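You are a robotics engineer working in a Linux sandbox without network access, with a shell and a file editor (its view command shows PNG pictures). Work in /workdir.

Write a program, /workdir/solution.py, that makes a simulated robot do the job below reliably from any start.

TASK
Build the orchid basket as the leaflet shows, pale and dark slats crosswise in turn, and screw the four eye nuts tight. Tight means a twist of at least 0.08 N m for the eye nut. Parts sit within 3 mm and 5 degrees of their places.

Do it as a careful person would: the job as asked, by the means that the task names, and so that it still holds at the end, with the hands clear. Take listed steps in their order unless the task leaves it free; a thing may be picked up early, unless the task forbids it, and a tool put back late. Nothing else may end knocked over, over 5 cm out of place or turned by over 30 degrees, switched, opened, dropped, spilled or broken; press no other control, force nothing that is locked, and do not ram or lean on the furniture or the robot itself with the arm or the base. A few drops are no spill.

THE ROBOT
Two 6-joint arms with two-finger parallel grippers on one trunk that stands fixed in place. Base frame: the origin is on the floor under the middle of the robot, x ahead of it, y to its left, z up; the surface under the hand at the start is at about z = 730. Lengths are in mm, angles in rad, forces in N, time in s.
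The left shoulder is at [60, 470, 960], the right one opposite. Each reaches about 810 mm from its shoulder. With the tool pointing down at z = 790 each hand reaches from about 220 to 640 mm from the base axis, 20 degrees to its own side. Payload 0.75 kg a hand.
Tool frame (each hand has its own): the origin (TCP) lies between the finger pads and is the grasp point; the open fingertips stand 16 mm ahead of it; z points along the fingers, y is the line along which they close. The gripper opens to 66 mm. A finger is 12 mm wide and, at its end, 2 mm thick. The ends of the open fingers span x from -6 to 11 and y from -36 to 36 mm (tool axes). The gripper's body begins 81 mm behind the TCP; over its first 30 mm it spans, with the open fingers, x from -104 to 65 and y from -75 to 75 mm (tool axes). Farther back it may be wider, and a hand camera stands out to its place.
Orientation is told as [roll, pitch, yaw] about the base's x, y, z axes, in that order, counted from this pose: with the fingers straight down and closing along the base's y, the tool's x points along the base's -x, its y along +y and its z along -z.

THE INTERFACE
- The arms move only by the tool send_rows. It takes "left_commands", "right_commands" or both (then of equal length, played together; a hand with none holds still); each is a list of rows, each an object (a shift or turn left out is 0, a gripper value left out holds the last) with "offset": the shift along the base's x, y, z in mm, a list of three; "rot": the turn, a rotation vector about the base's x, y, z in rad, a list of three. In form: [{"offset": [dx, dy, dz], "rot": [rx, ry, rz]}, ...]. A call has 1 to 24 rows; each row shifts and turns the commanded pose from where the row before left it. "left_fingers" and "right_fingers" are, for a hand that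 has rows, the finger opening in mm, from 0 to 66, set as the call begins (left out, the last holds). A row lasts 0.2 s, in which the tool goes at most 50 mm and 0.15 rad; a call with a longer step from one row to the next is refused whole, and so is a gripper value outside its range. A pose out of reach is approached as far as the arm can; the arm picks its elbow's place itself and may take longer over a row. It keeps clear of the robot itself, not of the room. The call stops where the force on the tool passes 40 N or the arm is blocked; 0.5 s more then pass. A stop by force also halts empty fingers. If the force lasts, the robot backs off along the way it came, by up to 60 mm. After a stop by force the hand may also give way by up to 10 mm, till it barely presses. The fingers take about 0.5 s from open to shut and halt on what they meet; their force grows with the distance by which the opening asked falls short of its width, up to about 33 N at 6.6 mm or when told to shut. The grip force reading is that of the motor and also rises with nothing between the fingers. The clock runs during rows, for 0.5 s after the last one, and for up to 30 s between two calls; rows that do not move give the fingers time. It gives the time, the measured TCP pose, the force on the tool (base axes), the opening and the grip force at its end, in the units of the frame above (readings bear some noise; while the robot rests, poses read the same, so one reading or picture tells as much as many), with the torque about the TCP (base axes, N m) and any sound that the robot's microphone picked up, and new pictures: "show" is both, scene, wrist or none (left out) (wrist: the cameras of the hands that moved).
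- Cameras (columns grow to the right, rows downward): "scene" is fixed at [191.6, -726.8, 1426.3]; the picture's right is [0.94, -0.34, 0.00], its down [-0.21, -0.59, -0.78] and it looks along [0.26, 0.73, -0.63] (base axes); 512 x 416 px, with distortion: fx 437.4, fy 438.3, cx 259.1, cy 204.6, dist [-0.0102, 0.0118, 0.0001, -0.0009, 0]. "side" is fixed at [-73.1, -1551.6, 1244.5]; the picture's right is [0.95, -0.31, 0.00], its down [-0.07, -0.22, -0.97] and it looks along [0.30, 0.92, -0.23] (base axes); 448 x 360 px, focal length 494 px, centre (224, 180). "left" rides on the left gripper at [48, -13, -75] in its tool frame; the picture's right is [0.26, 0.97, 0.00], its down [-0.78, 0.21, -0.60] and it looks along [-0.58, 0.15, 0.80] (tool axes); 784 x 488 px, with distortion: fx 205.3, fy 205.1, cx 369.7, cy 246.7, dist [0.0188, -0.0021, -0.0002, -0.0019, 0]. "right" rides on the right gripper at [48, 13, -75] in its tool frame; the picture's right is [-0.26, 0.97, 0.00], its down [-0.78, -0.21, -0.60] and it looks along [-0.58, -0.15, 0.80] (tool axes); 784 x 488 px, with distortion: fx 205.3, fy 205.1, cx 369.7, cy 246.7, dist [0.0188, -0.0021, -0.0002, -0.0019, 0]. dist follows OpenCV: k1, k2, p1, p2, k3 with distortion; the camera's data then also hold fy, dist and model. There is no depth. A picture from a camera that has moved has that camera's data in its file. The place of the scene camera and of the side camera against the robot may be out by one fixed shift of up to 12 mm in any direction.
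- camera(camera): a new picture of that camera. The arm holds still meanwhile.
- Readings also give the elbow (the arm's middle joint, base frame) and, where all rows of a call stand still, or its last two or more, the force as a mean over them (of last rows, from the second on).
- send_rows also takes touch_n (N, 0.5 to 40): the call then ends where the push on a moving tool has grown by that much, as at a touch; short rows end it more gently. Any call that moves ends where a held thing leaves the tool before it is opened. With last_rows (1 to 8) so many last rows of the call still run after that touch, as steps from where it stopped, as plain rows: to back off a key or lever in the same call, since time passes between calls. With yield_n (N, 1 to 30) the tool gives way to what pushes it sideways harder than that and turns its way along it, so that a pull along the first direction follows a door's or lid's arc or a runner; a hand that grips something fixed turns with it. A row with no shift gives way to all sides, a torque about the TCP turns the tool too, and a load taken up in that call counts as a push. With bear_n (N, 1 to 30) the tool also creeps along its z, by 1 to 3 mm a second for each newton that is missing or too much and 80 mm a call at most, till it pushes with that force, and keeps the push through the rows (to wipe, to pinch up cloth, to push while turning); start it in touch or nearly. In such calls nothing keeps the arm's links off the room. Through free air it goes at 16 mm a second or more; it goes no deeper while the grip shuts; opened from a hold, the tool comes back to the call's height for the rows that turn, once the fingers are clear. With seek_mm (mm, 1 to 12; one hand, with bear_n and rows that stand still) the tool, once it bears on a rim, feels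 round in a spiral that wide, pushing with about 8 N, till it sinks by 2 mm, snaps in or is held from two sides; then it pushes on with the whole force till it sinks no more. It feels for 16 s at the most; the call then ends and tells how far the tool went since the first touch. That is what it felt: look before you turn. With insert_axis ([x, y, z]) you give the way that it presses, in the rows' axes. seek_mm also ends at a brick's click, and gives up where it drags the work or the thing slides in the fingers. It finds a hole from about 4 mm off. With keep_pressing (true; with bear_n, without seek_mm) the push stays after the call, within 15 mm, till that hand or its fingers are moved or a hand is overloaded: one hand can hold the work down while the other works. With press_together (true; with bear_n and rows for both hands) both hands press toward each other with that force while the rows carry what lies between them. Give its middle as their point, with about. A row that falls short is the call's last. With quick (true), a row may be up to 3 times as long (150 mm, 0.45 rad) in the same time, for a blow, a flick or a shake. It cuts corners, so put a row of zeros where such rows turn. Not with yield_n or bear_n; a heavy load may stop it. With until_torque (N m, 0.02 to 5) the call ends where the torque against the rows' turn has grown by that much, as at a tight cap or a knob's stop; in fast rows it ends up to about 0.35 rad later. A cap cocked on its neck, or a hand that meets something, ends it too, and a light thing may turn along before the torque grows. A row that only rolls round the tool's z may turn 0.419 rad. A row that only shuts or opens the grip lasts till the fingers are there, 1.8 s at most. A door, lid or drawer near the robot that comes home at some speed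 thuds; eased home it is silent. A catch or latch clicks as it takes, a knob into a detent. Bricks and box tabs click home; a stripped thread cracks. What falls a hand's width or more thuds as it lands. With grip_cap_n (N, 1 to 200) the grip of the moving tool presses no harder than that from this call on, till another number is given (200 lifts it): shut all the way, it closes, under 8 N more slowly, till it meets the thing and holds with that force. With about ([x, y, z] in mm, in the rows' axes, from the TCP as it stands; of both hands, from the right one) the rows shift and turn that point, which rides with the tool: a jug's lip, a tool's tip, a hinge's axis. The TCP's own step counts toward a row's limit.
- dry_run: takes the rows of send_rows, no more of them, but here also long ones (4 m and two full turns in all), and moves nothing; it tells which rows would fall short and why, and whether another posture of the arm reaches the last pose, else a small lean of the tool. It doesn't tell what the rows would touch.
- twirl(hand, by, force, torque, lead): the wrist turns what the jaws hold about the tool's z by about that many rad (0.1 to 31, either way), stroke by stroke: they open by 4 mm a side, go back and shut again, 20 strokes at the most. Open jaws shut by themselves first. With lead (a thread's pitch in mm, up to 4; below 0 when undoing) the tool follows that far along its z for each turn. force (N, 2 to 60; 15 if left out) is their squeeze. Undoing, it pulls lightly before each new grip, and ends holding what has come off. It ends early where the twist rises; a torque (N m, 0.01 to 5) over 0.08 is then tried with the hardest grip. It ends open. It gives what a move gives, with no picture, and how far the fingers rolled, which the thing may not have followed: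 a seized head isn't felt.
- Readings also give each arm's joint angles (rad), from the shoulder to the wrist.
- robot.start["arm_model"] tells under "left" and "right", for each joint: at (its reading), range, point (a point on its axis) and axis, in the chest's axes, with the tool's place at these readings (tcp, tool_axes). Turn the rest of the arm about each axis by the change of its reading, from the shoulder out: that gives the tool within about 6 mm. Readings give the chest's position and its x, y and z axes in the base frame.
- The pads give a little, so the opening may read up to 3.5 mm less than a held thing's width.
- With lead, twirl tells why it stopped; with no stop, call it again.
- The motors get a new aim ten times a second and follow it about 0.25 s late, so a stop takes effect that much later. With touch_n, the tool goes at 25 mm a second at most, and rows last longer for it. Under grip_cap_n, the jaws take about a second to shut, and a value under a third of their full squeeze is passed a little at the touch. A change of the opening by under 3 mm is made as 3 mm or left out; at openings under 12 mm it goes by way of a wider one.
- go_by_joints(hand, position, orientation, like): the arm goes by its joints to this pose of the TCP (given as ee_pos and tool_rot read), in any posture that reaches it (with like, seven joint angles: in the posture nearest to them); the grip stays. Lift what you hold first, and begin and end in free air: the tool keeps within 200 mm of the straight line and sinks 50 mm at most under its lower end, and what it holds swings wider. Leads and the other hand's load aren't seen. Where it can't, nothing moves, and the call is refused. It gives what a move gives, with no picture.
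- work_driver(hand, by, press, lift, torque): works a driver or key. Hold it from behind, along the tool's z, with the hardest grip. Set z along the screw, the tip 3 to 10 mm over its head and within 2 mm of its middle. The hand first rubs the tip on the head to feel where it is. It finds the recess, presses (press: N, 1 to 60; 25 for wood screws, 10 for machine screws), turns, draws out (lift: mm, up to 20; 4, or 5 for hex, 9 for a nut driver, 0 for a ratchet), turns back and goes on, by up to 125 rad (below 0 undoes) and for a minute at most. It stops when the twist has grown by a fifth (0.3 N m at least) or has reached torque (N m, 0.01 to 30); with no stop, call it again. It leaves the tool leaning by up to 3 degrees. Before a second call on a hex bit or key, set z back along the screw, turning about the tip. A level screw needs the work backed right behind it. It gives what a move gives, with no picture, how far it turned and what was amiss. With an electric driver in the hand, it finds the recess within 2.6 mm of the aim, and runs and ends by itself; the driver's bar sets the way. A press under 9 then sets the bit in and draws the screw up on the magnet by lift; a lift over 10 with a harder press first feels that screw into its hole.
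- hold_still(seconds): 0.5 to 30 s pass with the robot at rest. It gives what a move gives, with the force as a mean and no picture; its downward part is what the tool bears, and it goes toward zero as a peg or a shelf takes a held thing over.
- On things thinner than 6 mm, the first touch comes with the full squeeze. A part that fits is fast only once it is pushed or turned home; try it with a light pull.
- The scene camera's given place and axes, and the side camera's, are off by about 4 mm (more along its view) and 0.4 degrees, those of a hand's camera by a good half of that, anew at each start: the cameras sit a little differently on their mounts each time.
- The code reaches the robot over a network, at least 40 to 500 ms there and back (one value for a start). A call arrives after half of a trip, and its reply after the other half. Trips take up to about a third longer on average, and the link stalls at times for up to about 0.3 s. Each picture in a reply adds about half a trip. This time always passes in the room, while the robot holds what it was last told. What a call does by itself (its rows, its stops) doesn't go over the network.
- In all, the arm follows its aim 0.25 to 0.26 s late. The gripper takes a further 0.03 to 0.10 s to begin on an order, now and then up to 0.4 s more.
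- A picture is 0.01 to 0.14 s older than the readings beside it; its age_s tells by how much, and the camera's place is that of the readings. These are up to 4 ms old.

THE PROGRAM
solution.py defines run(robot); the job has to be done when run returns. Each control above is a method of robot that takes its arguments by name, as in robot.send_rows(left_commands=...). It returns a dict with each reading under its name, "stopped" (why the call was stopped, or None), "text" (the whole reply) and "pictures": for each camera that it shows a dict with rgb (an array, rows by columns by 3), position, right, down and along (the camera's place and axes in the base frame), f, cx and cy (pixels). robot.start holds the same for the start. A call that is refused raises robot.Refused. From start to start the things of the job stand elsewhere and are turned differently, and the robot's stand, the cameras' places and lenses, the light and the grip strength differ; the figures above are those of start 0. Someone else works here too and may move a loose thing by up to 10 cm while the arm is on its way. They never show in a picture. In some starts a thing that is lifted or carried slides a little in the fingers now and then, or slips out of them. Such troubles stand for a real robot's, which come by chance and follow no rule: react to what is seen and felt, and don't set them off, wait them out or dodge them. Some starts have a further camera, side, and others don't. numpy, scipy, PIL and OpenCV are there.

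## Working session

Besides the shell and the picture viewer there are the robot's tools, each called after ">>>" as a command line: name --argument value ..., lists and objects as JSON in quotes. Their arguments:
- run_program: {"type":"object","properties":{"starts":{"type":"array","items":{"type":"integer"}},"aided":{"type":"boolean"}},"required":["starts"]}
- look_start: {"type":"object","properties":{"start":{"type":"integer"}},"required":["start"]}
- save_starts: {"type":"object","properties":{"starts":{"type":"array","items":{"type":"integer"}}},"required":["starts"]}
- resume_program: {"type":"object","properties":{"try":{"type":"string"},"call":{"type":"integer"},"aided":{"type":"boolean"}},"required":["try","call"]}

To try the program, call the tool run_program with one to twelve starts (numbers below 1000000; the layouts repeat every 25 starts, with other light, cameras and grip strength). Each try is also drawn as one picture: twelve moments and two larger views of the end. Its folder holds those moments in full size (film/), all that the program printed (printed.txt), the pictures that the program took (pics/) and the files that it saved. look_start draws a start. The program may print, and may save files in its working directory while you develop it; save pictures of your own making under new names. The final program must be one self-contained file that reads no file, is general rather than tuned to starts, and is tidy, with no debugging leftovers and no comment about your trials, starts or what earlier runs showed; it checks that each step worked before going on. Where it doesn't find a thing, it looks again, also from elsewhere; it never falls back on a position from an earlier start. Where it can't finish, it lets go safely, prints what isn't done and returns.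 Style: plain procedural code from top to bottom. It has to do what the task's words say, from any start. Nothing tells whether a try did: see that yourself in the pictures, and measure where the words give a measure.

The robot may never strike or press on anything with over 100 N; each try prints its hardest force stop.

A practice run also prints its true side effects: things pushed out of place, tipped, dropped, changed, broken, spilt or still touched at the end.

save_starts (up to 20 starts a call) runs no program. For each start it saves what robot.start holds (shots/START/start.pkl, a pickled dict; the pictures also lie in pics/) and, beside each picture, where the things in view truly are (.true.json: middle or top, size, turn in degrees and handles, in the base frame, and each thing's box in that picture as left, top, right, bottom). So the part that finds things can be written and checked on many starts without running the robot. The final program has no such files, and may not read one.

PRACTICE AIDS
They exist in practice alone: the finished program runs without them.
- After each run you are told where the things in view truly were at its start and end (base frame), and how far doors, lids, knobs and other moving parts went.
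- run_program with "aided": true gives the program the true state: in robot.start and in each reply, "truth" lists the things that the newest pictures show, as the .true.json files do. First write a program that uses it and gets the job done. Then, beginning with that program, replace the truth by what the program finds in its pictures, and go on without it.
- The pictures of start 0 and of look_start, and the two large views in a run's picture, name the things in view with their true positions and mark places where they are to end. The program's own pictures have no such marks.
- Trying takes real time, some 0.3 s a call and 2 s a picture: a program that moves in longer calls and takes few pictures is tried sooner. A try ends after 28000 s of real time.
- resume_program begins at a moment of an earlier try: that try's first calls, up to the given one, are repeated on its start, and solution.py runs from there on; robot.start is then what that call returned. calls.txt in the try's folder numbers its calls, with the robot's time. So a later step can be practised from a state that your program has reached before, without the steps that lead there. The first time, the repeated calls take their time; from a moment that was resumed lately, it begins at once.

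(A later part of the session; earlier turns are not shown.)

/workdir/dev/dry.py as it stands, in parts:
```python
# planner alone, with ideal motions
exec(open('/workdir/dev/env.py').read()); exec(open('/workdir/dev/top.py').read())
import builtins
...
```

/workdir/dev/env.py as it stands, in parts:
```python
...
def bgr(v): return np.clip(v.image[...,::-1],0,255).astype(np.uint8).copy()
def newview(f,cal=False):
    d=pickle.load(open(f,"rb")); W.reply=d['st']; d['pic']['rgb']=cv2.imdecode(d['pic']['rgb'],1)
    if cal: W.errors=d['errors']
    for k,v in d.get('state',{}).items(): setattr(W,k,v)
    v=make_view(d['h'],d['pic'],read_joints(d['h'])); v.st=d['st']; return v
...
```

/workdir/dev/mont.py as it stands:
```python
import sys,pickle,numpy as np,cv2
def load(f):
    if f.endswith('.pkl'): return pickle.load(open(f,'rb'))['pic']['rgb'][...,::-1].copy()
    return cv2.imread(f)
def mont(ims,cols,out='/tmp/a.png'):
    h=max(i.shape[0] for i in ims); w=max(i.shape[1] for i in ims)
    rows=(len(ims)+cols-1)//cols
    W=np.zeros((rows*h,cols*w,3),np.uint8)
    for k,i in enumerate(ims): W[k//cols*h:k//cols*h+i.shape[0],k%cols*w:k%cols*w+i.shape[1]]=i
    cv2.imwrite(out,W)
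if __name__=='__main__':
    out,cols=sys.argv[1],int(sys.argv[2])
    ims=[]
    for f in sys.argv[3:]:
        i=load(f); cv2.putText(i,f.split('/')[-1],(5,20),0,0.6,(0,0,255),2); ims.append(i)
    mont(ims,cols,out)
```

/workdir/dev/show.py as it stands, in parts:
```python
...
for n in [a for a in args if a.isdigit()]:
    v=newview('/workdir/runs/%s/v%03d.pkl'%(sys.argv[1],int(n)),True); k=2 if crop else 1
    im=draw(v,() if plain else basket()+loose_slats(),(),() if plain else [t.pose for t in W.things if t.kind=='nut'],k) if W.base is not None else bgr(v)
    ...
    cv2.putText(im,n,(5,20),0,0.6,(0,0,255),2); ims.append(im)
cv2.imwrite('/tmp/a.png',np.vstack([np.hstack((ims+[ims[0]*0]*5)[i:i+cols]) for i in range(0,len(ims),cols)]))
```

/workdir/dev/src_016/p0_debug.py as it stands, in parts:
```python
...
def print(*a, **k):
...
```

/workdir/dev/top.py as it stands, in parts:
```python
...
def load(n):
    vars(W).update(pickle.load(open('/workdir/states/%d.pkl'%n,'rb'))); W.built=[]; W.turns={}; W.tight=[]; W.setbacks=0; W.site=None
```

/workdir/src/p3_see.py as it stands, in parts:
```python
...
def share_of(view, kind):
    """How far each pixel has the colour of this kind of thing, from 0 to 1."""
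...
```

```bash
cd /workdir; cat > dev/crop.py <<'E'
# python3 dev/crop.py RUN x0,y0,x1,y1 zoom cols [mask|brass] n n n
exec(open('/workdir/dev/env.py').read())
run=sys.argv[1]; x0,y0,x1,y1=map(int,sys.argv[2].split(',')); k=int(sys.argv[3]); cols=int(sys.argv[4]); ims=[]
for a in sys.argv[5:]:
    if not a[0].isdigit(): continue
    r,n=(run,a) if ':' not in a else (run[:-2]+a.split(':')[0],a.split(':')[1])
    v=newview('/workdir/runs/%s/v%03d.pkl'%(r,int(n)),True); im=bgr(v)
    if 'mask' in sys.argv: im[...,2]=np.where(v.free<0.5,160,im[...,2])
    if 'brass' in sys.argv: im=np.hstack([im[y0:y1,x0:x1],np.dstack([(share_of(v,'nut')*255).astype(np.uint8)[y0:y1,x0:x1]]*3)])
    else: im=im[y0:y1,x0:x1]
    im=cv2.resize(im,None,fx=k,fy=k,interpolation=cv2.INTER_CUBIC)
    cv2.putText(im,a,(5,20),0,0.6,(0,0,255),2); ims.append(im)
cv2.imwrite('/tmp/a.png',np.vstack([np.hstack((ims+[ims[0]*0]*8)[i:i+cols]) for i in range(0,len(ims),cols)]))
E
python3 dev/crop.py 020_start50 335,170,405,265 3 4 brass 200 224 248 272 326 327 346 347; cp /tmp/a.png /tmp/b.png;  grep -B3 -m1 "TROUBLE a nut is not on" runs/020_start46/log.txt | head -1; python3 dev/crop.py 020_start50 250,130,500,300 2 3 mask 276 295 51:340 46:229 43:372 275
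```

```text
[v229 call 1016 t=1797 cpu=112]
```

View /tmp/b.png

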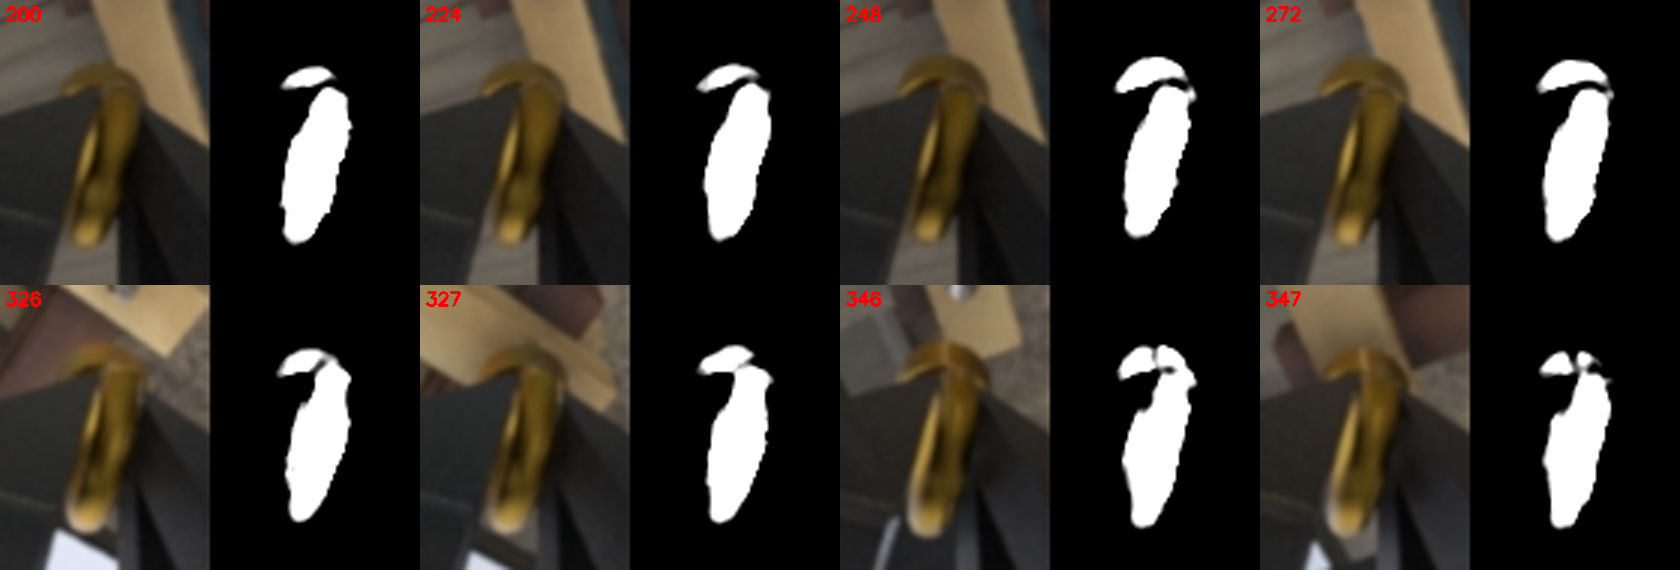

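View /tmp/a.png

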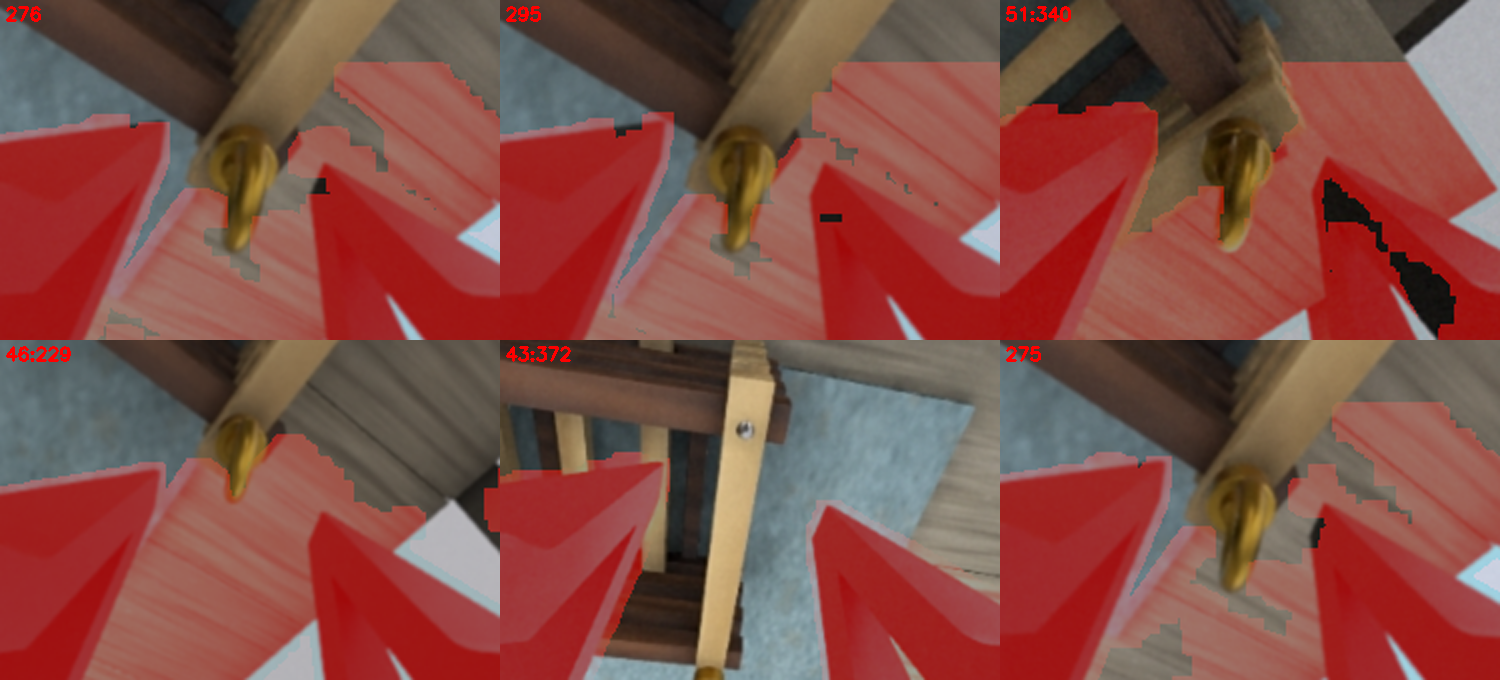

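```bash
cd /workdir; sed -n 1030,1345p runs/020_start44/log.txt | grep -E "sight base|nut on|stroke|turn |TROUBLE|STOP|^\(array|== |^rod|^basket" | sed 's/; the commanded.*//; s/array//g' | cut -c1-140 | awk '/^ turn/{if ($2>35 && $2<44.5) next} {print}' | head -100
```

```text
== put [383.6  400.47 749.16] 1.57
== pick left nut [381.49 399.51 749.44] lean -0.68 [-0.01  9.99 26.98]
== put [383.6  400.47 739.  ] -1.05
== pick left nut [379.86 395.13 739.55] lean 0.0 [ 0.  0. 31.]
== start nut 1
sight base [370.91 218.01 739.25] [ 0.4  -0.63  0.67 -2.52  0.84  2.08] 0.85
sight base [371.04 217.68 739.34] [ 0.33  0.14  0.1  -0.47  0.46 -2.2 ] 0.81
 turn 5.29 z -4.04 (([ 0.9,  1. , 10.9]), ([0.09, 0.04, 0.03]), 5.3, 32.8) True
== tighten 1
sight base [369.15 208.09 739.1 ] [  9.66  -1.42  -0.25   2.72  -2.57 -53.44] 0.69
nut on 1 [ 0.9  -0.51 -2.18] [-0.01  0.    1.  ] -0.05 0.88 turned 5.3
stroke 0 [ 0.22 12.86 44.35] -0.43
 turn 8.42 z -4.11 (([-0.4,  1.1,  6.4]), ([ 0.02, -0.03,  0.04]), 5.3, 33.1) True
stroke 1 [-1.09 -0.67 -2.77] -0.44
 turn 11.55 z -4.61 (([ 3.1, -1.5,  5.9]), ([0.09, 0.06, 0.02]), 5.3, 32.7) True
stroke 2 [-0.71 -0.36 -2.97] -0.44
 turn 14.68 z -4.21 (([0.5, 0. , 4.6]), ([-0.1 ,  0.03,  0.03]), 5.3, 32.8) True
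stroke 3 [-1.1  -0.46 -1.75] -0.44
 turn 17.81 z -5.3 (([-1.2,  1.2,  4.8]), ([-0.1 ,  0.14,  0.06]), 5.3, 32.9) True
sight base [369.14 207.67 738.98] [ 0.42  0.03 -0.13  0.26  1.44  1.23] 0.73
nut on 1 [-0.28 -0.29 -2.51] [-0.01  0.01  1.  ] 0.01 0.87 turned 17.8
stroke 4 [-0.15  0.02 -2.66] -0.5
 turn 20.99 z -5.71 (([-1.7,  1.8,  5.8]), ([ 0.05, -0.16, -0.01]), 5.3, 32.9) True
stroke 5 [-1.47 -0.48 -2.77] -0.44
 turn 24.13 z -6.21 (([ 4.8, -1.5,  5.4]), ([0.15, 0.14, 0.01]), 5.0, 33.1) True
stroke 6 [-1.26 -0.59 -2.46] -0.43
 turn 27.23 z -6.75 (([ 0.6, -0.6,  9.9]), ([0.04, 0.36, 0.06]), 5.3, 32.8) True
stroke 7 [-1.06 -0.98 -2.17] -0.44
 turn 30.36 z -6.82 (([ 5.3, -2. , 12.2]), ([0.07, 0.37, 0.08]), 5.3, 33.0) True
sight base [370.01 206.77 739.02] [ 0.82  0.96  0.05  0.26  0.73 11.95] 0.67
nut on 1 [-0.41 -0.1  -4.  ] [-0.  0.  1.] 0.02 0.88 turned 30.4
stroke 8 [-1.22 -0.92 -2.48] -0.51
 turn 33.55 z -7.43 (([ 5.3, -1.5,  6.2]), ([0.11, 0.16, 0.03]), 5.3, 33.0) True
stroke 9 [-0.84 -1.09 -3.07] -0.44
 turn 33.9 z -7.35 (([-4. ,  3. ,  3.3]), ([-0.32, -0.3 ,  0.08]), 5.3, 33.1) True
 turn 34.25 z -7.45 (([-4.9,  2.5,  4. ]), ([-0.22, -0.17,  0.01]), 5.3, 32.2) True
 turn 34.59 z -7.55 (([-2.6,  3.7,  4. ]), ([-0.4 , -0.29,  0.1 ]), 5.3, 32.8) True
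 turn 34.94 z -7.55 (([-0.4,  2.7,  4.9]), ([-0.23,  0.09,  0.07]), 5.3, 33.6) True
sight base [370.01 205.22 738.94] [ 1.54  0.14 -0.09 -0.11  0.17 -8.42] 0.68
nut on 1 [-0.37 -0.14 -4.62] [-0.    0.01  1.  ] -0.0 0.89 turned 36.7
stroke 10 [-1.    1.33 -2.89] -0.48
sight base [369.01 196.95 739.31] [  8.33  -0.2    0.36  -0.22  -2.7  -75.27] 0.7
nut on 1 [-0.65 -0.18 -5.38] [ 0.   -0.01  1.  ] -2.99 0.89 turned 39.9
stroke 11 [-5.52 13.15 -3.36] -0.67
sight base [368.87 197.08 739.08] [-0.1  -0.16 -0.22 -0.31  2.26  5.97] 0.62
nut on 1 [-0.57 -0.14 -5.17] [-0. -0.  1.] 0.07 0.88 turned 43.3
stroke 12 [-1.09 -0.44 -3.57] -0.59
 turn 44.66 z -8.78 (([0.7, 0.8, 3.9]), ([-0.03,  0.18,  0.09]), 5.3, 33.1) True
 turn 45.01 z -8.87 (([ 3.8, -0.7,  6.1]), ([0.  , 0.19, 0.08]), 5.3, 33.3) True
 turn 45.36 z -8.87 (([ 5.3, -1.7,  7.1]), ([0.07, 0.24, 0.08]), 5.3, 33.1) True
 turn 45.71 z -9.06 (([ 9.1, -3.3, 11.5]), ([0.09, 0.33, 0.06]), 5.3, 33.0) True
 turn 46.05 z -8.98 (([-3.9,  3. ,  2.3]), ([-0.26, -0.34,  0.06]), 5.3, 33.2) True
 turn 46.41 z -9.07 (([ 5.3, -2.7,  8.1]), ([0.05, 0.33, 0.16]), 5.3, 33.3) True
 turn 46.57 z -9.07 (([ 4.3, -0.9,  8. ]), ([0.1 , 0.27, 0.13]), 5.3, 33.1) True
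sight base [368.42 196.85 738.99] [ 0.3  -0.41 -0.09  0.39 -0.16  2.26] 0.65
nut on 1 [-0.41 -0.33 -5.52] [-0.01  0.01  1.  ] 3.12 0.88 turned 46.6
stroke 13 [-0.07 -0.84 -2.59] -0.49
STOP 951 stopped in row 7 (left hand): the torque grew by the amount asked
 turn 46.84 z -8.18 (([-2.5,  1.8, -0.7]), ([-0.18, -0.23, -0.03]), 5.3, 32.8) False
 turn 46.97 z -8.18 (([-4.4,  1.3, -0.9]), ([ 0.  , -0.36,  0.13]), 5.6, 33.3) True
 turn 47.32 z -8.26 (([-3.1,  0.7, -1.6]), ([ 0.08, -0.29,  0.16]), 5.6, 33.3) True
 turn 47.68 z -8.06 (([-10.3,   4.7,  -4. ]), ([-0.14, -0.52,  0.14]), 5.6, 33.6) True
 turn 48.03 z -7.05 (([-10.7,   4.7,  -4.4]), ([-0.08, -0.43,  0.15]), 5.6, 32.8) True
 turn 48.39 z -7.21 (([-12.4,   5.3,  -4.3]), ([-0.2 , -0.48,  0.14]), 5.6, 32.8) True
 turn 48.73 z -7.23 (([-11.8,   5.6,  -3.3]), ([-0.34, -0.3 ,  0.22]), 5.6, 33.1) True
 turn 48.88 z -7.35 (([-9.2,  4.8, -3.5]), ([-0.15, -0.46,  0.16]), 5.6, 33.7) True
 turn 49.23 z -6.69 (([-7.1,  3.7, -1. ]), ([-0.04, -0.26,  0.17]), 5.6, 32.4) True
 turn 49.37 z -6.7 (([-7.9,  3.4, -2.1]), ([-0.12, -0.21,  0.18]), 5.6, 33.0) True
sight base [353.65 190.71 738.98] [  8.48 -13.56  -0.01  -1.23   1.69  61.19] 0.14
TROUBLE a part is not where it was 963
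basket [np.float64(0.38), np.float64(0.74)]
rod 0 0.886513298066972
rod 1 0.0
rod 2 0.8821093109183006
== tighten 0
sight base [440.09 357.52 739.35] [-0.15  0.15  0.19  0.21 -1.74 -1.98] 0.82
nut on 0 [-0.05  0.35 -5.76] [-0.   -0.03  1.  ] 0.42 0.83 turned 0.0
stroke 0 [ 0.4   1.34 34.16] -0.88
STOP 996 stopped in row 3 (left hand): the torque grew by the amount asked
 turn 0.35 z -3.35 (([-1.1,  0.5,  2.6]), ([ 0.02, -0.1 , -0.24]), 5.3, 33.1) False
STOP 997 stopped in row 3 (left hand): the torque grew by the amount asked
 turn 0.47 z -3.12 (([-0.4, -0.3, -0.1]), ([0.11, 0.05, 0.07]), 5.3, 33.4) False
sight base [440.27 357.31 739.28] [ 0.27 -0.05 -0.07 -0.41  0.16  1.94] 0.82
nut on 0 [ 0.22  0.03 -6.35] [-0.01 -0.    1.  ] 0.04 0.84 turned 0.5
== tighten 2
sight base [440.05 357.72 738.73] [-0.44  0.17 -0.55 -0.77 -0.03  3.41] 0.78
nut on 2 [-0.12 -0.19 -6.13] [-0.01  0.    1.  ] 0.28 0.88 turned 0.0
stroke 0 [-1.09 -0.52 37.48] -0.8
STOP 1007 stopped in row 2 (left hand): the torque grew by the amount asked
 turn 0.06 z -3.35 (([ 4.1, -1.1,  3.5]), ([ 0.08,  0.35, -0.23]), 5.3, 32.5) False
 turn 0.16 z -3.34 (([-3.,  2., -3.]), ([-0.12, -0.38,  0.11]), 5.3, 33.1) True
 turn 3.49 z -2.27 (([-3.7,  2.9, -0.6]), ([0.05, 0.11, 0.22]), 5.3, 33.0) True
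 turn 3.63 z -2.3 (([-0.6,  1.5, -1.5]), ([0.09, 0.11, 0.27]), 5.3, 32.7) True
sight base [441.86 362.18 738.74] [-1.48  4.58  0.02 -0.18 -0.68 56.39] 0.03
TROUBLE a part is not where it was 1013
basket [np.float64(0.48), np.float64(0.83)]
rod 1 0.8753880369596513
rod 2 0.0
== tighten 1
sight base [425.63 158.2  738.67] [-0.07  0.16 -0.36  1.3   2.24  1.11] 0.83
```

```bash
cd /workdir; cat > /tmp/t.py <<'E'
import re,numpy as np
for s in (40,42,43,44,46,48,49,50,51):
    L=open('/workdir/runs/020_start%d/log.txt'%s).read().split('\n'); cur=[];idle=[]
    out=[]
    for l in L:
        if l.startswith(' turn'):
            a=float(l.split()[1]); n=re.findall(r'array\(\[([^\]]*)\]',l); f=[float(x) for x in n[0].split(',')]; t=[float(x) for x in n[1].split(',')]
            if 33<a<44.5: idle.append(t[2])
            if a>45.2: cur.append('%.1f:%.2f%s'%(a,t[2],'' if l.endswith('True') else '!'))
        if l.startswith('sight base') and cur: 
            cur.append('[%d]'%float(l.split(']')[1].split()[-1]))
        if l.startswith(('== pick','== tighten')) and cur: out.append(' '.join(cur)); cur=[]
    if cur: out.append(' '.join(cur))
    print(s,'idle',np.mean(idle).round(3),np.std(idle).round(3))
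    for o in out: print('   ',o[:230])
E
python3 /tmp/t.py
```

```text
40 idle 0.029 0.026
    45.2:0.01 [0] 45.6:-0.04 45.9:0.04 46.3:0.03 46.6:0.01 47.0:0.03 47.3:0.04 47.7:0.03 48.0:0.06 48.4:0.09 48.5:0.12 [-1] 48.8:-0.03! 48.9:-0.12! [-47]
    45.4:0.04 45.7:0.03 46.1:0.00 46.4:0.06 46.5:0.04 [-5] 46.8:0.15 47.1:-0.04! 47.1:-0.14! [-1]
42 idle 0.077 0.033
    45.4:0.13 45.8:0.08 46.1:0.14 [1] 46.5:-0.07! 46.6:0.13 46.9:0.28 47.1:0.17 47.4:0.24 47.6:0.25 [-10]
    47.7:0.01! 47.7:-0.07! [-58]
    45.3:0.09 45.6:0.07 46.0:0.05 46.3:0.09 46.4:0.09 [0] 46.7:0.00! 46.9:0.21 [-1]
    45.4:0.15 45.7:-0.01 46.1:0.08 46.4:0.12 46.5:0.18 46.7:0.19 [-1]
    45.4:0.04 45.8:0.08 46.1:0.09 [0] 46.4:0.11 46.8:0.33 46.9:0.39 [-4]
43 idle 0.084 0.039
    45.5:0.09 45.8:0.05 46.2:0.10 46.5:0.14 46.6:0.11 [8] 46.9:0.16 47.3:0.15 47.6:0.26 47.8:0.32 [2]
    45.5:0.09 45.8:0.07 46.2:0.14 [-5] 46.5:0.14 46.8:0.24 47.0:0.32 [-10]
    45.4:0.09 45.7:0.13 46.1:0.13 [0] 46.4:0.13 46.8:0.23 46.9:0.28 [6]
44 idle 0.058 0.028
    45.5:0.07 45.9:0.06 46.2:0.15 46.3:0.08 [-8] 46.4:-0.08! 46.5:-0.09! [-2]
    45.4:0.08 45.7:0.06 46.0:0.06 46.4:0.16 46.6:0.13 [2] 46.8:-0.03! 47.0:0.13 47.3:0.16 47.7:0.14 48.0:0.15 48.4:0.14 48.7:0.22 48.9:0.16 49.2:0.17 49.4:0.18 [61]
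    45.4:0.06 45.8:0.10 46.1:0.10 [-1] 46.2:-0.11! 46.4:0.17 [0]
46 idle 0.051 0.024
    45.2:0.07 45.6:0.06 45.9:0.06 46.3:0.10 46.3:0.13 [-1] 46.7:0.14 47.0:0.24 47.1:0.38 [-8]
48 idle 0.045 0.042
    45.3:0.09 45.6:0.13 46.0:0.13 46.3:0.13 [3] 46.6:0.11 47.0:0.19 47.1:-0.03! 47.1:-0.10! [-40]
    45.4:0.03 45.7:0.07 46.1:0.04 46.4:0.05 46.5:0.09 [0] 46.9:0.13 47.2:0.25 47.4:0.26 [-8]
    45.5:0.05 45.8:0.02 46.2:0.11 [-2] 46.5:-0.08! 46.6:0.20 [-1]
49 idle 0.065 0.048
    45.3:0.04 45.6:0.03 46.0:0.13 46.3:0.07 46.4:0.16 [1] 46.6:-0.04! 46.7:0.03! [-3]
    45.3:0.00 45.7:0.03 46.0:0.14 46.4:0.14 46.5:0.17 [0] 46.7:-0.06! 46.8:0.10 47.1:0.23 47.3:0.18 [-84]
    45.5:0.15 45.8:0.11 46.2:0.18 [0] 46.3:-0.03! 46.5:0.15 46.8:0.09! 46.9:0.06! [-10]
    45.3:0.06 45.7:0.09 46.0:0.03 46.4:0.12 46.5:0.03 [2] 46.8:-0.04! 46.9:-0.07! [-1]
50 idle 0.04 0.034
    45.4:0.04 45.7:0.06 46.1:0.07 46.4:0.14 46.5:0.06 [3] 46.7:0.00! 46.8:0.18 [-1]
    45.3:-0.07 45.7:0.11 46.0:0.04 46.4:0.09 46.4:0.11 [2]
    46.8:0.08 47.0:0.05! 47.0:0.01! [-1]
    45.4:0.02 45.8:0.00 46.1:0.04 [-3] 46.5:0.11 46.8:0.26 46.9:0.31 [-5]
    45.3:0.11 45.7:0.11 46.0:0.04 46.4:0.06 46.7:0.05 47.1:0.07 47.4:0.08 47.8:0.09 48.1:0.10 48.3:0.15 [-2] 48.4:0.04! 48.5:0.03! [-28]
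51 idle 0.037 0.039
    45.3:0.05 45.6:0.01 46.0:0.07 46.3:0.09 46.4:0.11 [-1] 46.7:0.01! 46.9:0.16 47.2:0.25 47.4:0.26 [-142]
    45.4:0.03 45.8:0.04 46.1:0.06 46.2:0.06 [4] 46.5:0.00! 46.5:-0.03! [3]
    45.4:0.01 45.7:0.12 46.0:0.06 46.4:0.10 46.5:0.07 [11] 46.9:0.12 47.1:0.00! 47.2:-0.01! [0]
    45.5:0.01 45.8:0.03 46.1:0.06 46.2:0.10 [-9] 46.5:0.09 46.8:0.00! 46.9:0.02! [-3]
```

```bash
cd /workdir; cat > /tmp/t.py <<'E'
import re,numpy as np
np.set_printoptions(precision=1,suppress=True,linewidth=200)
for s in (40,42,43,44,46,48,49,50,51):
    L=open('/workdir/runs/020_start%d/log.txt'%s).read().split('\n')
    c=np.array([[float(x) for x in l.split('] [')[1].split(']')[0].split()] for l in L if l.startswith('closed')])
    st=np.array([[float(x) for x in l.split('[')[1].split(']')[0].split()] for l in L if l.startswith('stroke') and not l.startswith('stroke 0')])
    se=[l for l in L if l.startswith('  settle')]
    print(s,'closed rms',np.sqrt((c[:,:3]**2).mean(0)),'max',np.abs(c[:,:3]).max(0),' stroke gap mean',st.mean(0),'max',np.abs(st).max(0), 'settles',len(se))
E
python3 /tmp/t.py; sed -n 1045,1075p runs/020_start44/log.txt | grep -v "^\[v" | cut -c1-170 | tail -16; sed -n 1,3p runs/020_start44/calls.txt; python3 - <<'E'
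import pickle,glob
for s in (40,44,42,50):
    d=pickle.load(open(sorted(glob.glob('/workdir/runs/020_start%d/v*.pkl'%s))[20],'rb')); print(s,d['errors']['left'][:9].round(3), d['st'].keys() if s==40 else '')
E
```

```text
40 closed rms [0.8 1.2 0.9] max [1.9 3.3 1.8]  stroke gap mean [-1.3 -0.2 -3.6] max [2.  5.  4.8] settles 213
42 closed rms [0.8 1.  1. ] max [2.1 3.1 2.2]  stroke gap mean [-1.1  0.1 -2.7] max [2.5 1.6 4.9] settles 313
43 closed rms [0.8 1.  1.4] max [2.  3.4 4.1]  stroke gap mean [-1.4 -0.1 -2.7] max [3.  1.4 4.4] settles 281
44 closed rms [1. 1. 1.] max [3.3 2.6 2.4]  stroke gap mean [-1.2  0.5 -3.4] max [ 5.5 13.2  5.5] settles 206
46 closed rms [0.8 1.1 1. ] max [2.4 4.2 2.3]  stroke gap mean [-0.9 -0.2 -3.8] max [1.9 0.8 4.8] settles 185
48 closed rms [0.8 0.8 1.1] max [1.8 3.1 2.5]  stroke gap mean [-1.2  0.2 -2.4] max [2.5 1.  4. ] settles 273
49 closed rms [0.9 0.7 1.2] max [3.1 2.3 2.2]  stroke gap mean [-1.1  0.2 -2.9] max [2.7 1.7 5.3] settles 254
50 closed rms [0.8 0.6 1.2] max [3.  2.  2.9]  stroke gap mean [-1.1 -0.4 -2.4] max [2.3 2.1 4.2] settles 283
51 closed rms [0.7 1.1 1.3] max [2.6 3.3 3.2]  stroke gap mean [-0.5 -0.4 -2.7] max [1.9 1.8 4. ] settles 267
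down [ -3.62  -2.46   0.83   6.51  -9.01 -12.23] (array([-9.4,  0.3, 12.3]), array([-0.03,  0.23,  0.01]), 25.7, 33.4)
  go left [383.83 403.44 815.34] [ 0.02  0.75  1.58 -0.37  1.7   2.77] [1.76 0.35 0.86]
sight nut [379.86 395.13 739.55] [  2.75  -5.91   0.55  12.34  -0.17 112.49] 0.81
== pick left nut [379.86 395.13 739.55] lean 0.0 [ 0.  0. 31.]
  go left [379.54 394.93 820.54] [-0.24  0.22  2.18  0.04  0.76 -2.47] [ 0.53 -1.65  2.03]
sight nut [381.49 396.83 739.01] [ -0.4    2.31  -0.57 -11.84   2.06 -36.92] 0.88
  settle [-1.68  1.06 -2.31] [ 0.37  6.63  0.7   4.28  2.04 -5.57]
  settle [ 0.07 -0.42 -0.58] [ 0.44  4.05 -4.22 -4.57  4.98  1.58]
sight nut [381.45 396.92 739.01] [-0.1   0.02  0.    1.39  0.05 50.54] 0.87
closed [-0.52 -1.38  0.22] [ 0.47  1.6   0.77 -2.   -0.29  7.18] (array([-0.6,  0.2,  6.7]), array([0.01, 0.  , 0.04]), 5.3, 32.9)
  go left [381.43 396.85 820.01] [-0.23  0.23  2.16  0.03  0.77 -2.46] [1.13 0.06 2.11]
== start nut 1
  go left [440.7  296.69 913.68] [-0.43  0.29  1.69  0.02  1.19 -2.59] [ 1.52 -0.24  0.22]
held nut [ -0.18   0.17   0.94  27.     0.71 -37.72] 0.9 (array([-9.8,  5. , -1.2]), array([-0.12, -0.24, -0.05]), 5.3, 33.2)
sight base [370.91 218.01 739.25] [ 0.4  -0.63  0.67 -2.52  0.84  2.08] 0.85
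  settle [ 0.22 -1.    0.58] [-0.67 -0.22 -1.81 -2.65 -0.01  2.7 ]
1 0.8 s go_by_joints
2 1.6 s go_by_joints
3 5.0 s send_rows
40 [-2.100e-02  9.000e-03 -3.000e-03  6.700e-02 -4.200e-02  1.000e-02
 -1.728e+00 -7.320e-01  3.594e+00] dict_keys(['stopped', 'time_s', 'left_ee_pos', 'left_tool_rot', 'left_force', 'left_mean force', 'left_torque', 'left_grip_width', 'left_finger_force', 'left_joint angles', 'left_elbow', 'right_ee_pos', 'right_tool_rot', 'right_force', 'right_mean force', 'right_torque', 'right_grip_width', 'right_finger_force', 'right_joint angles', 'right_elbow', "left joints allow a turn about the tool's z of", 'chest position', 'chest axes'])
44 [ 0.003 -0.     0.006 -0.023 -0.029  0.013  0.403  0.666  2.611] 
42 [ 2.000e-03 -3.000e-03  6.000e-03 -1.300e-02 -1.000e-03 -4.000e-03
  4.360e-01 -6.090e-01 -1.049e+00] 
50 [-2.000e-03  3.000e-03  0.000e+00  3.000e-02 -1.000e-03  1.000e-03
  1.038e+00 -1.766e+00  5.300e-01] 
```

```bash
cd /workdir && ls && wc -l src/* && cat src/p1_core.py src/p1b_move.py
```

```text
dev
pics
plotlay.py
runs
shots
show_truth.py
solution.py
src
start0
states
   30 src/p0_debug.py
  119 src/p1_core.py
  139 src/p1b_move.py
  140 src/p2_cal.py
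  377 src/p3_see.py
  288 src/p4_plan.py
  406 src/p5_act.py
  143 src/p6_job.py
 1642 total
"""Builds the orchid basket and screws its four eye nuts tight.

Both hand cameras survey the mat, and its texture serves to calibrate the arms.
The base is set where the left hand reaches all of it; the right hand passes the
far parts over. Lengths are in mm, angles in rad, poses are 4 x 4 matrices.
"""
from itertools import islice, product
from types import SimpleNamespace

import cv2
import numpy as np
from scipy.optimize import least_squares
from scipy.spatial import cKDTree
from scipy.spatial.transform import Rotation

HANDS = ('left', 'right')
SHOULDER = {'left': np.array([60., 470, 960]), 'right': np.array([60., -470, 960])}
JOINT_SIGN = {'left': np.array([-1, 1, 1, -1, 1, -1]), 'right': np.ones(6)}
UPPER_ARM, FOREARM, HAND, ELBOW_BEND = 305.94, 300., 200., 0.1974
DOWN = np.diag([-1., 1, -1, 1])
MAT_Z = 739.

W = SimpleNamespace()


class Trouble(Exception):
    """A step did not work."""


# ---------------------------------------------------------------- geometry

def rot(x=0., y=0., z=0.):
    T = np.eye(4)
    T[:3, :3] = cv2.Rodrigues(np.array([x, y, z], float))[0]
    return T


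def shift(x=0., y=0., z=0.):
    T = np.eye(4)
    T[:3, 3] = x, y, z
    return T


def lying(x, y, z, yaw):
    return shift(x, y, z) @ rot(z=yaw)


def inv(T):
    out = np.eye(4)
    out[:3, :3] = T[:3, :3].T
    out[:3, 3] = -T[:3, :3].T @ T[:3, 3]
    return out


def apply(T, points):
    return np.asarray(points, float) @ T[:3, :3].T + T[:3, 3]


def turn_of(T):
    return Rotation.from_matrix(T[:3, :3]).as_rotvec()


def yaw_of(T):
    return np.arctan2(T[1, 0], T[0, 0])


def wrap(angle, period=2 * np.pi):
    return (angle + period / 2) % period - period / 2


def norm(v):
    return np.linalg.norm(v, axis=-1)


# ---------------------------------------------------------------- arm model

def forward(hand, q):
    return (shift(*SHOULDER[hand]) @ rot(z=q[0]) @ rot(y=q[1] + ELBOW_BEND) @ shift(z=UPPER_ARM)
            @ rot(y=q[2] - ELBOW_BEND) @ shift(z=FOREARM) @ rot(z=q[3]) @ rot(y=q[4]) @ rot(z=q[5])
            @ shift(z=HAND))


def inverse(hand, T):
    wrist = T[:3, 3] - HAND * T[:3, 2] - SHOULDER[hand]
    d = min(norm(wrist), UPPER_ARM + FOREARM - 0.1)
    heading = np.arctan2(wrist[1], wrist[0])
    lift = (np.arctan2(np.hypot(wrist[0], wrist[1]), wrist[2]) - ELBOW_BEND
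            - np.arccos((UPPER_ARM ** 2 + d * d - FOREARM ** 2) / (2 * UPPER_ARM * d)))
    elbow = ELBOW_BEND + np.arccos((d * d - UPPER_ARM ** 2 - FOREARM ** 2) / (2 * UPPER_ARM * FOREARM))
    rest = rot(y=-lift - elbow) @ rot(z=-heading) @ T
    roll = wrap(np.arctan2(rest[1, 2], rest[0, 2]), np.pi)
    rest = rot(z=-roll) @ rest
    return np.array([heading, lift, elbow, roll, np.arctan2(rest[0, 2], rest[2, 2]),
                     np.arctan2(rest[1, 0], rest[1, 1])])


def read_pose(hand):
    T = shift(*W.reply[hand + '_ee_pos'])
    T[:3, :3] = Rotation.from_euler('xyz', W.reply[hand + '_tool_rot']).as_matrix() @ DOWN[:3, :3]
    return T


def read_joints(hand):
    return np.delete(W.reply[hand + '_joint angles'], 2) * JOINT_SIGN[hand]


def correction(hand, q, errors):
    """Takes a pose as read to the true one; errors are six joint offsets and a shift."""
    return shift(*errors[6:9]) @ forward(hand, q + errors[:6]) @ inv(forward(hand, q))


def tool(hand):
    return correction(hand, read_joints(hand), W.errors[hand]) @ read_pose(hand)


def joints_for(hand, T):
    """The joint readings at which the tool truly stands at T."""
    errors = W.errors[hand]
    return inverse(hand, shift(*-errors[6:9]) @ T) - errors[:6]


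# ---------------------------------------------------------------- moving

STRETCH = 587.
FRICTION = np.array([0.003, 0.021, 0.006, 0.003, 0.005, 0.003])
RUN_UP = np.array([0.01, -0.045, -0.02, -0.015, 0.05, 0.02])


def hand_pose(x, y, z, yaw=0., lean=0.):
    """Fingers down, the camera's side facing away from yaw; a lean swings the fingertips toward yaw."""
    return lying(x, y, z, yaw) @ rot(y=-lean) @ DOWN


def reachable(hand, T, spare=0.):
    wrist = T[:3, 3] - HAND * T[:3, 2] - SHOULDER[hand]
    if norm(wrist) > STRETCH - 2 * spare or norm(wrist[:2]) < 170 + 2 * spare:
        return False
    q, spare = joints_for(hand, T), 0.01 * spare
    return q[1] < 1.2 - spare and abs(q[3]) < 1.35 - spare and 0.3 + spare < q[4] < 2.1 - spare and abs(q[5]) < 2.97 - spare


def send(hand, path, fingers=None, **options):
    """Plays commanded poses, one a row; tells whether all were played."""
    if fingers is not None:
        options[hand + '_fingers'] = float(fingers)
    show = options.pop('show', None)
    for first in range(0, len(path), 24):
        rows = []
        for T in path[first:first + 24]:
            last, W.command[hand] = W.command[hand], T
            rows.append({'offset': (T[:3, 3] - last[:3, 3]).tolist(), 'rot': turn_of(T @ inv(last)).tolist()})
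        if show and first + 24 >= len(path):
            options['show'] = show
        W.reply = W.robot.send_rows(**{hand + '_commands': rows}, **options)
        W.calls += 1  #D
        if W.reply['stopped']:
            print('STOP', W.calls, W.reply['stopped'])  #D
            W.command[hand] = read_pose(hand)
            return False
        if W.reply.get('sound') or W.reply.get('sounds'): print('SOUND', W.reply.get('sound'), W.reply.get('sounds'))  #D
    return True


def between(hand, start, end, speed):
    """Poses along the straight line, eased at both ends, with the wrist rolling within its range."""
    rolls = [inverse(hand, T)[5] for T in (start, end)]
    a, b = (T @ rot(z=-roll) for T, roll in zip((start, end), rolls))
    swing, way = turn_of(b @ inv(a)), end[:3, 3] - start[:3, 3]
    count = int(max(norm(way) / speed, (norm(swing) + abs(rolls[1] - rolls[0])) / 0.12) * 1.2) + 1
    pace = np.minimum(np.minimum(np.arange(count) + 0.6, np.arange(count)[::-1] + 0.6) / min(2.5, 0.15 * count + 0.5), 1)
    path = []
    for share in np.cumsum(pace) / pace.sum():
        T = rot(*swing * share) @ a @ rot(z=rolls[0] + (rolls[1] - rolls[0]) * share)
        T[:3, 3] = start[:3, 3] + way * share
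        path.append(T)
    return path


def sag(q):
    """How far gravity pulls the joints off their command."""
    forearm = np.sin(q[1] + q[2])
    return np.array([0, 0.024 * np.sin(q[1] + ELBOW_BEND) + 0.011 * forearm, 0.008 * forearm, 0, 0, 0])


def go(hand, *poses, speed=40, rest=1, **options):
    """Moves the tool through these true poses, with the joints' friction allowed for."""
    path, now = [], read_joints(hand)
    for T in poses:
        q = joints_for(hand, T)
        W.lag[hand] = np.clip(W.lag[hand] + q - now, -FRICTION, FRICTION)
        path += between(hand, path[-1] if path else W.command[hand], forward(hand, q - sag(q) + W.lag[hand]), speed)
        now = q
    if not send(hand, path + path[-1:] * rest, **options):
        raise Trouble('the hand met something')
    print('  go', hand, T[:3, 3], q, tool(hand)[:3, 3] - T[:3, 3])  #D


def hop(hand, q):
    """A short move by the joints to these commanded angles, which repeats far better than rows do."""
    T = forward(hand, q)
    angles = Rotation.from_matrix(T[:3, :3] @ DOWN[:3, :3]).as_euler('xyz')
    try:
        W.reply = W.robot.go_by_joints(hand=hand, position=T[:3, 3].tolist(), orientation=angles.tolist(),
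                                       like=np.insert(q * JOINT_SIGN[hand], 2, 0).tolist())
    except W.robot.Refused:
        print('hop refused')  #D
        return send(hand, between(hand, W.command[hand], T, 10) + [T])
    W.calls += 1  #D
    if W.reply['stopped']: print('STOP hop', W.calls, W.reply['stopped'])  #D
    W.command[hand] = read_pose(hand) if W.reply['stopped'] else T
    return not W.reply['stopped']


def stay(hand):
    """Makes the commanded pose known again after a stop."""
    hop(hand, read_joints(hand) - sag(read_joints(hand)))
    W.lag[hand] = np.zeros(6)


def step_to(hand, T, detour=0):
    """A short move on from where the tool has settled."""
    q = joints_for(hand, T)
    W.lag[hand] = -FRICTION * np.sign(RUN_UP)
    if not hop(hand, q - sag(q) + W.lag[hand] + W.trim[hand] + detour):
        raise Trouble('the hand met something')


def settle(hand, T, tolerance, points=((0, 0, 0),)):
    """Brings these points of the tool over their places at T, always by the same run-up from above."""
    for attempt in range(7):
        step_to(hand, T, RUN_UP)
        step_to(hand, T)
        gap = apply(tool(hand), points) - apply(T, points)
        error = inverse(hand, read_pose(hand)) - joints_for(hand, T)
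        print('  settle', gap.ravel(), error * 1000)  #D
        if np.abs(gap).max() > (9 if attempt else 16):
            raise Trouble('the hand is held off its place')
        if norm(gap[:, :2]).max() < tolerance * (1 + 0.2 * attempt) and np.abs(gap[:, 2]).max() < 1 + tolerance:
            break
        W.trim[hand] = np.clip(W.trim[hand] - error * (0.6 if attempt else 0.9), -0.03, 0.03)


def set_fingers(hand, width, **options):
    send(hand, [W.command[hand]] * 2, fingers=width, **options)
    return W.reply[hand + '_grip_width']


def look(hand, *poses, **options):
    """Goes through the poses, comes to rest and takes a picture."""
    if poses:
        go(hand, *poses, rest=4, show='wrist', **options)
    if not poses or hand not in (W.reply.get('pictures') or {}):
        W.reply = {**W.reply, **W.robot.camera(camera=hand)}
        W.calls += 1  #D
    if W.held and W.held.hand == hand:
        W.held.thing.pose = tool(hand) @ W.held.grip
    keep(hand)  #D
    return make_view(hand, W.reply['pictures'][hand], read_joints(hand))
```

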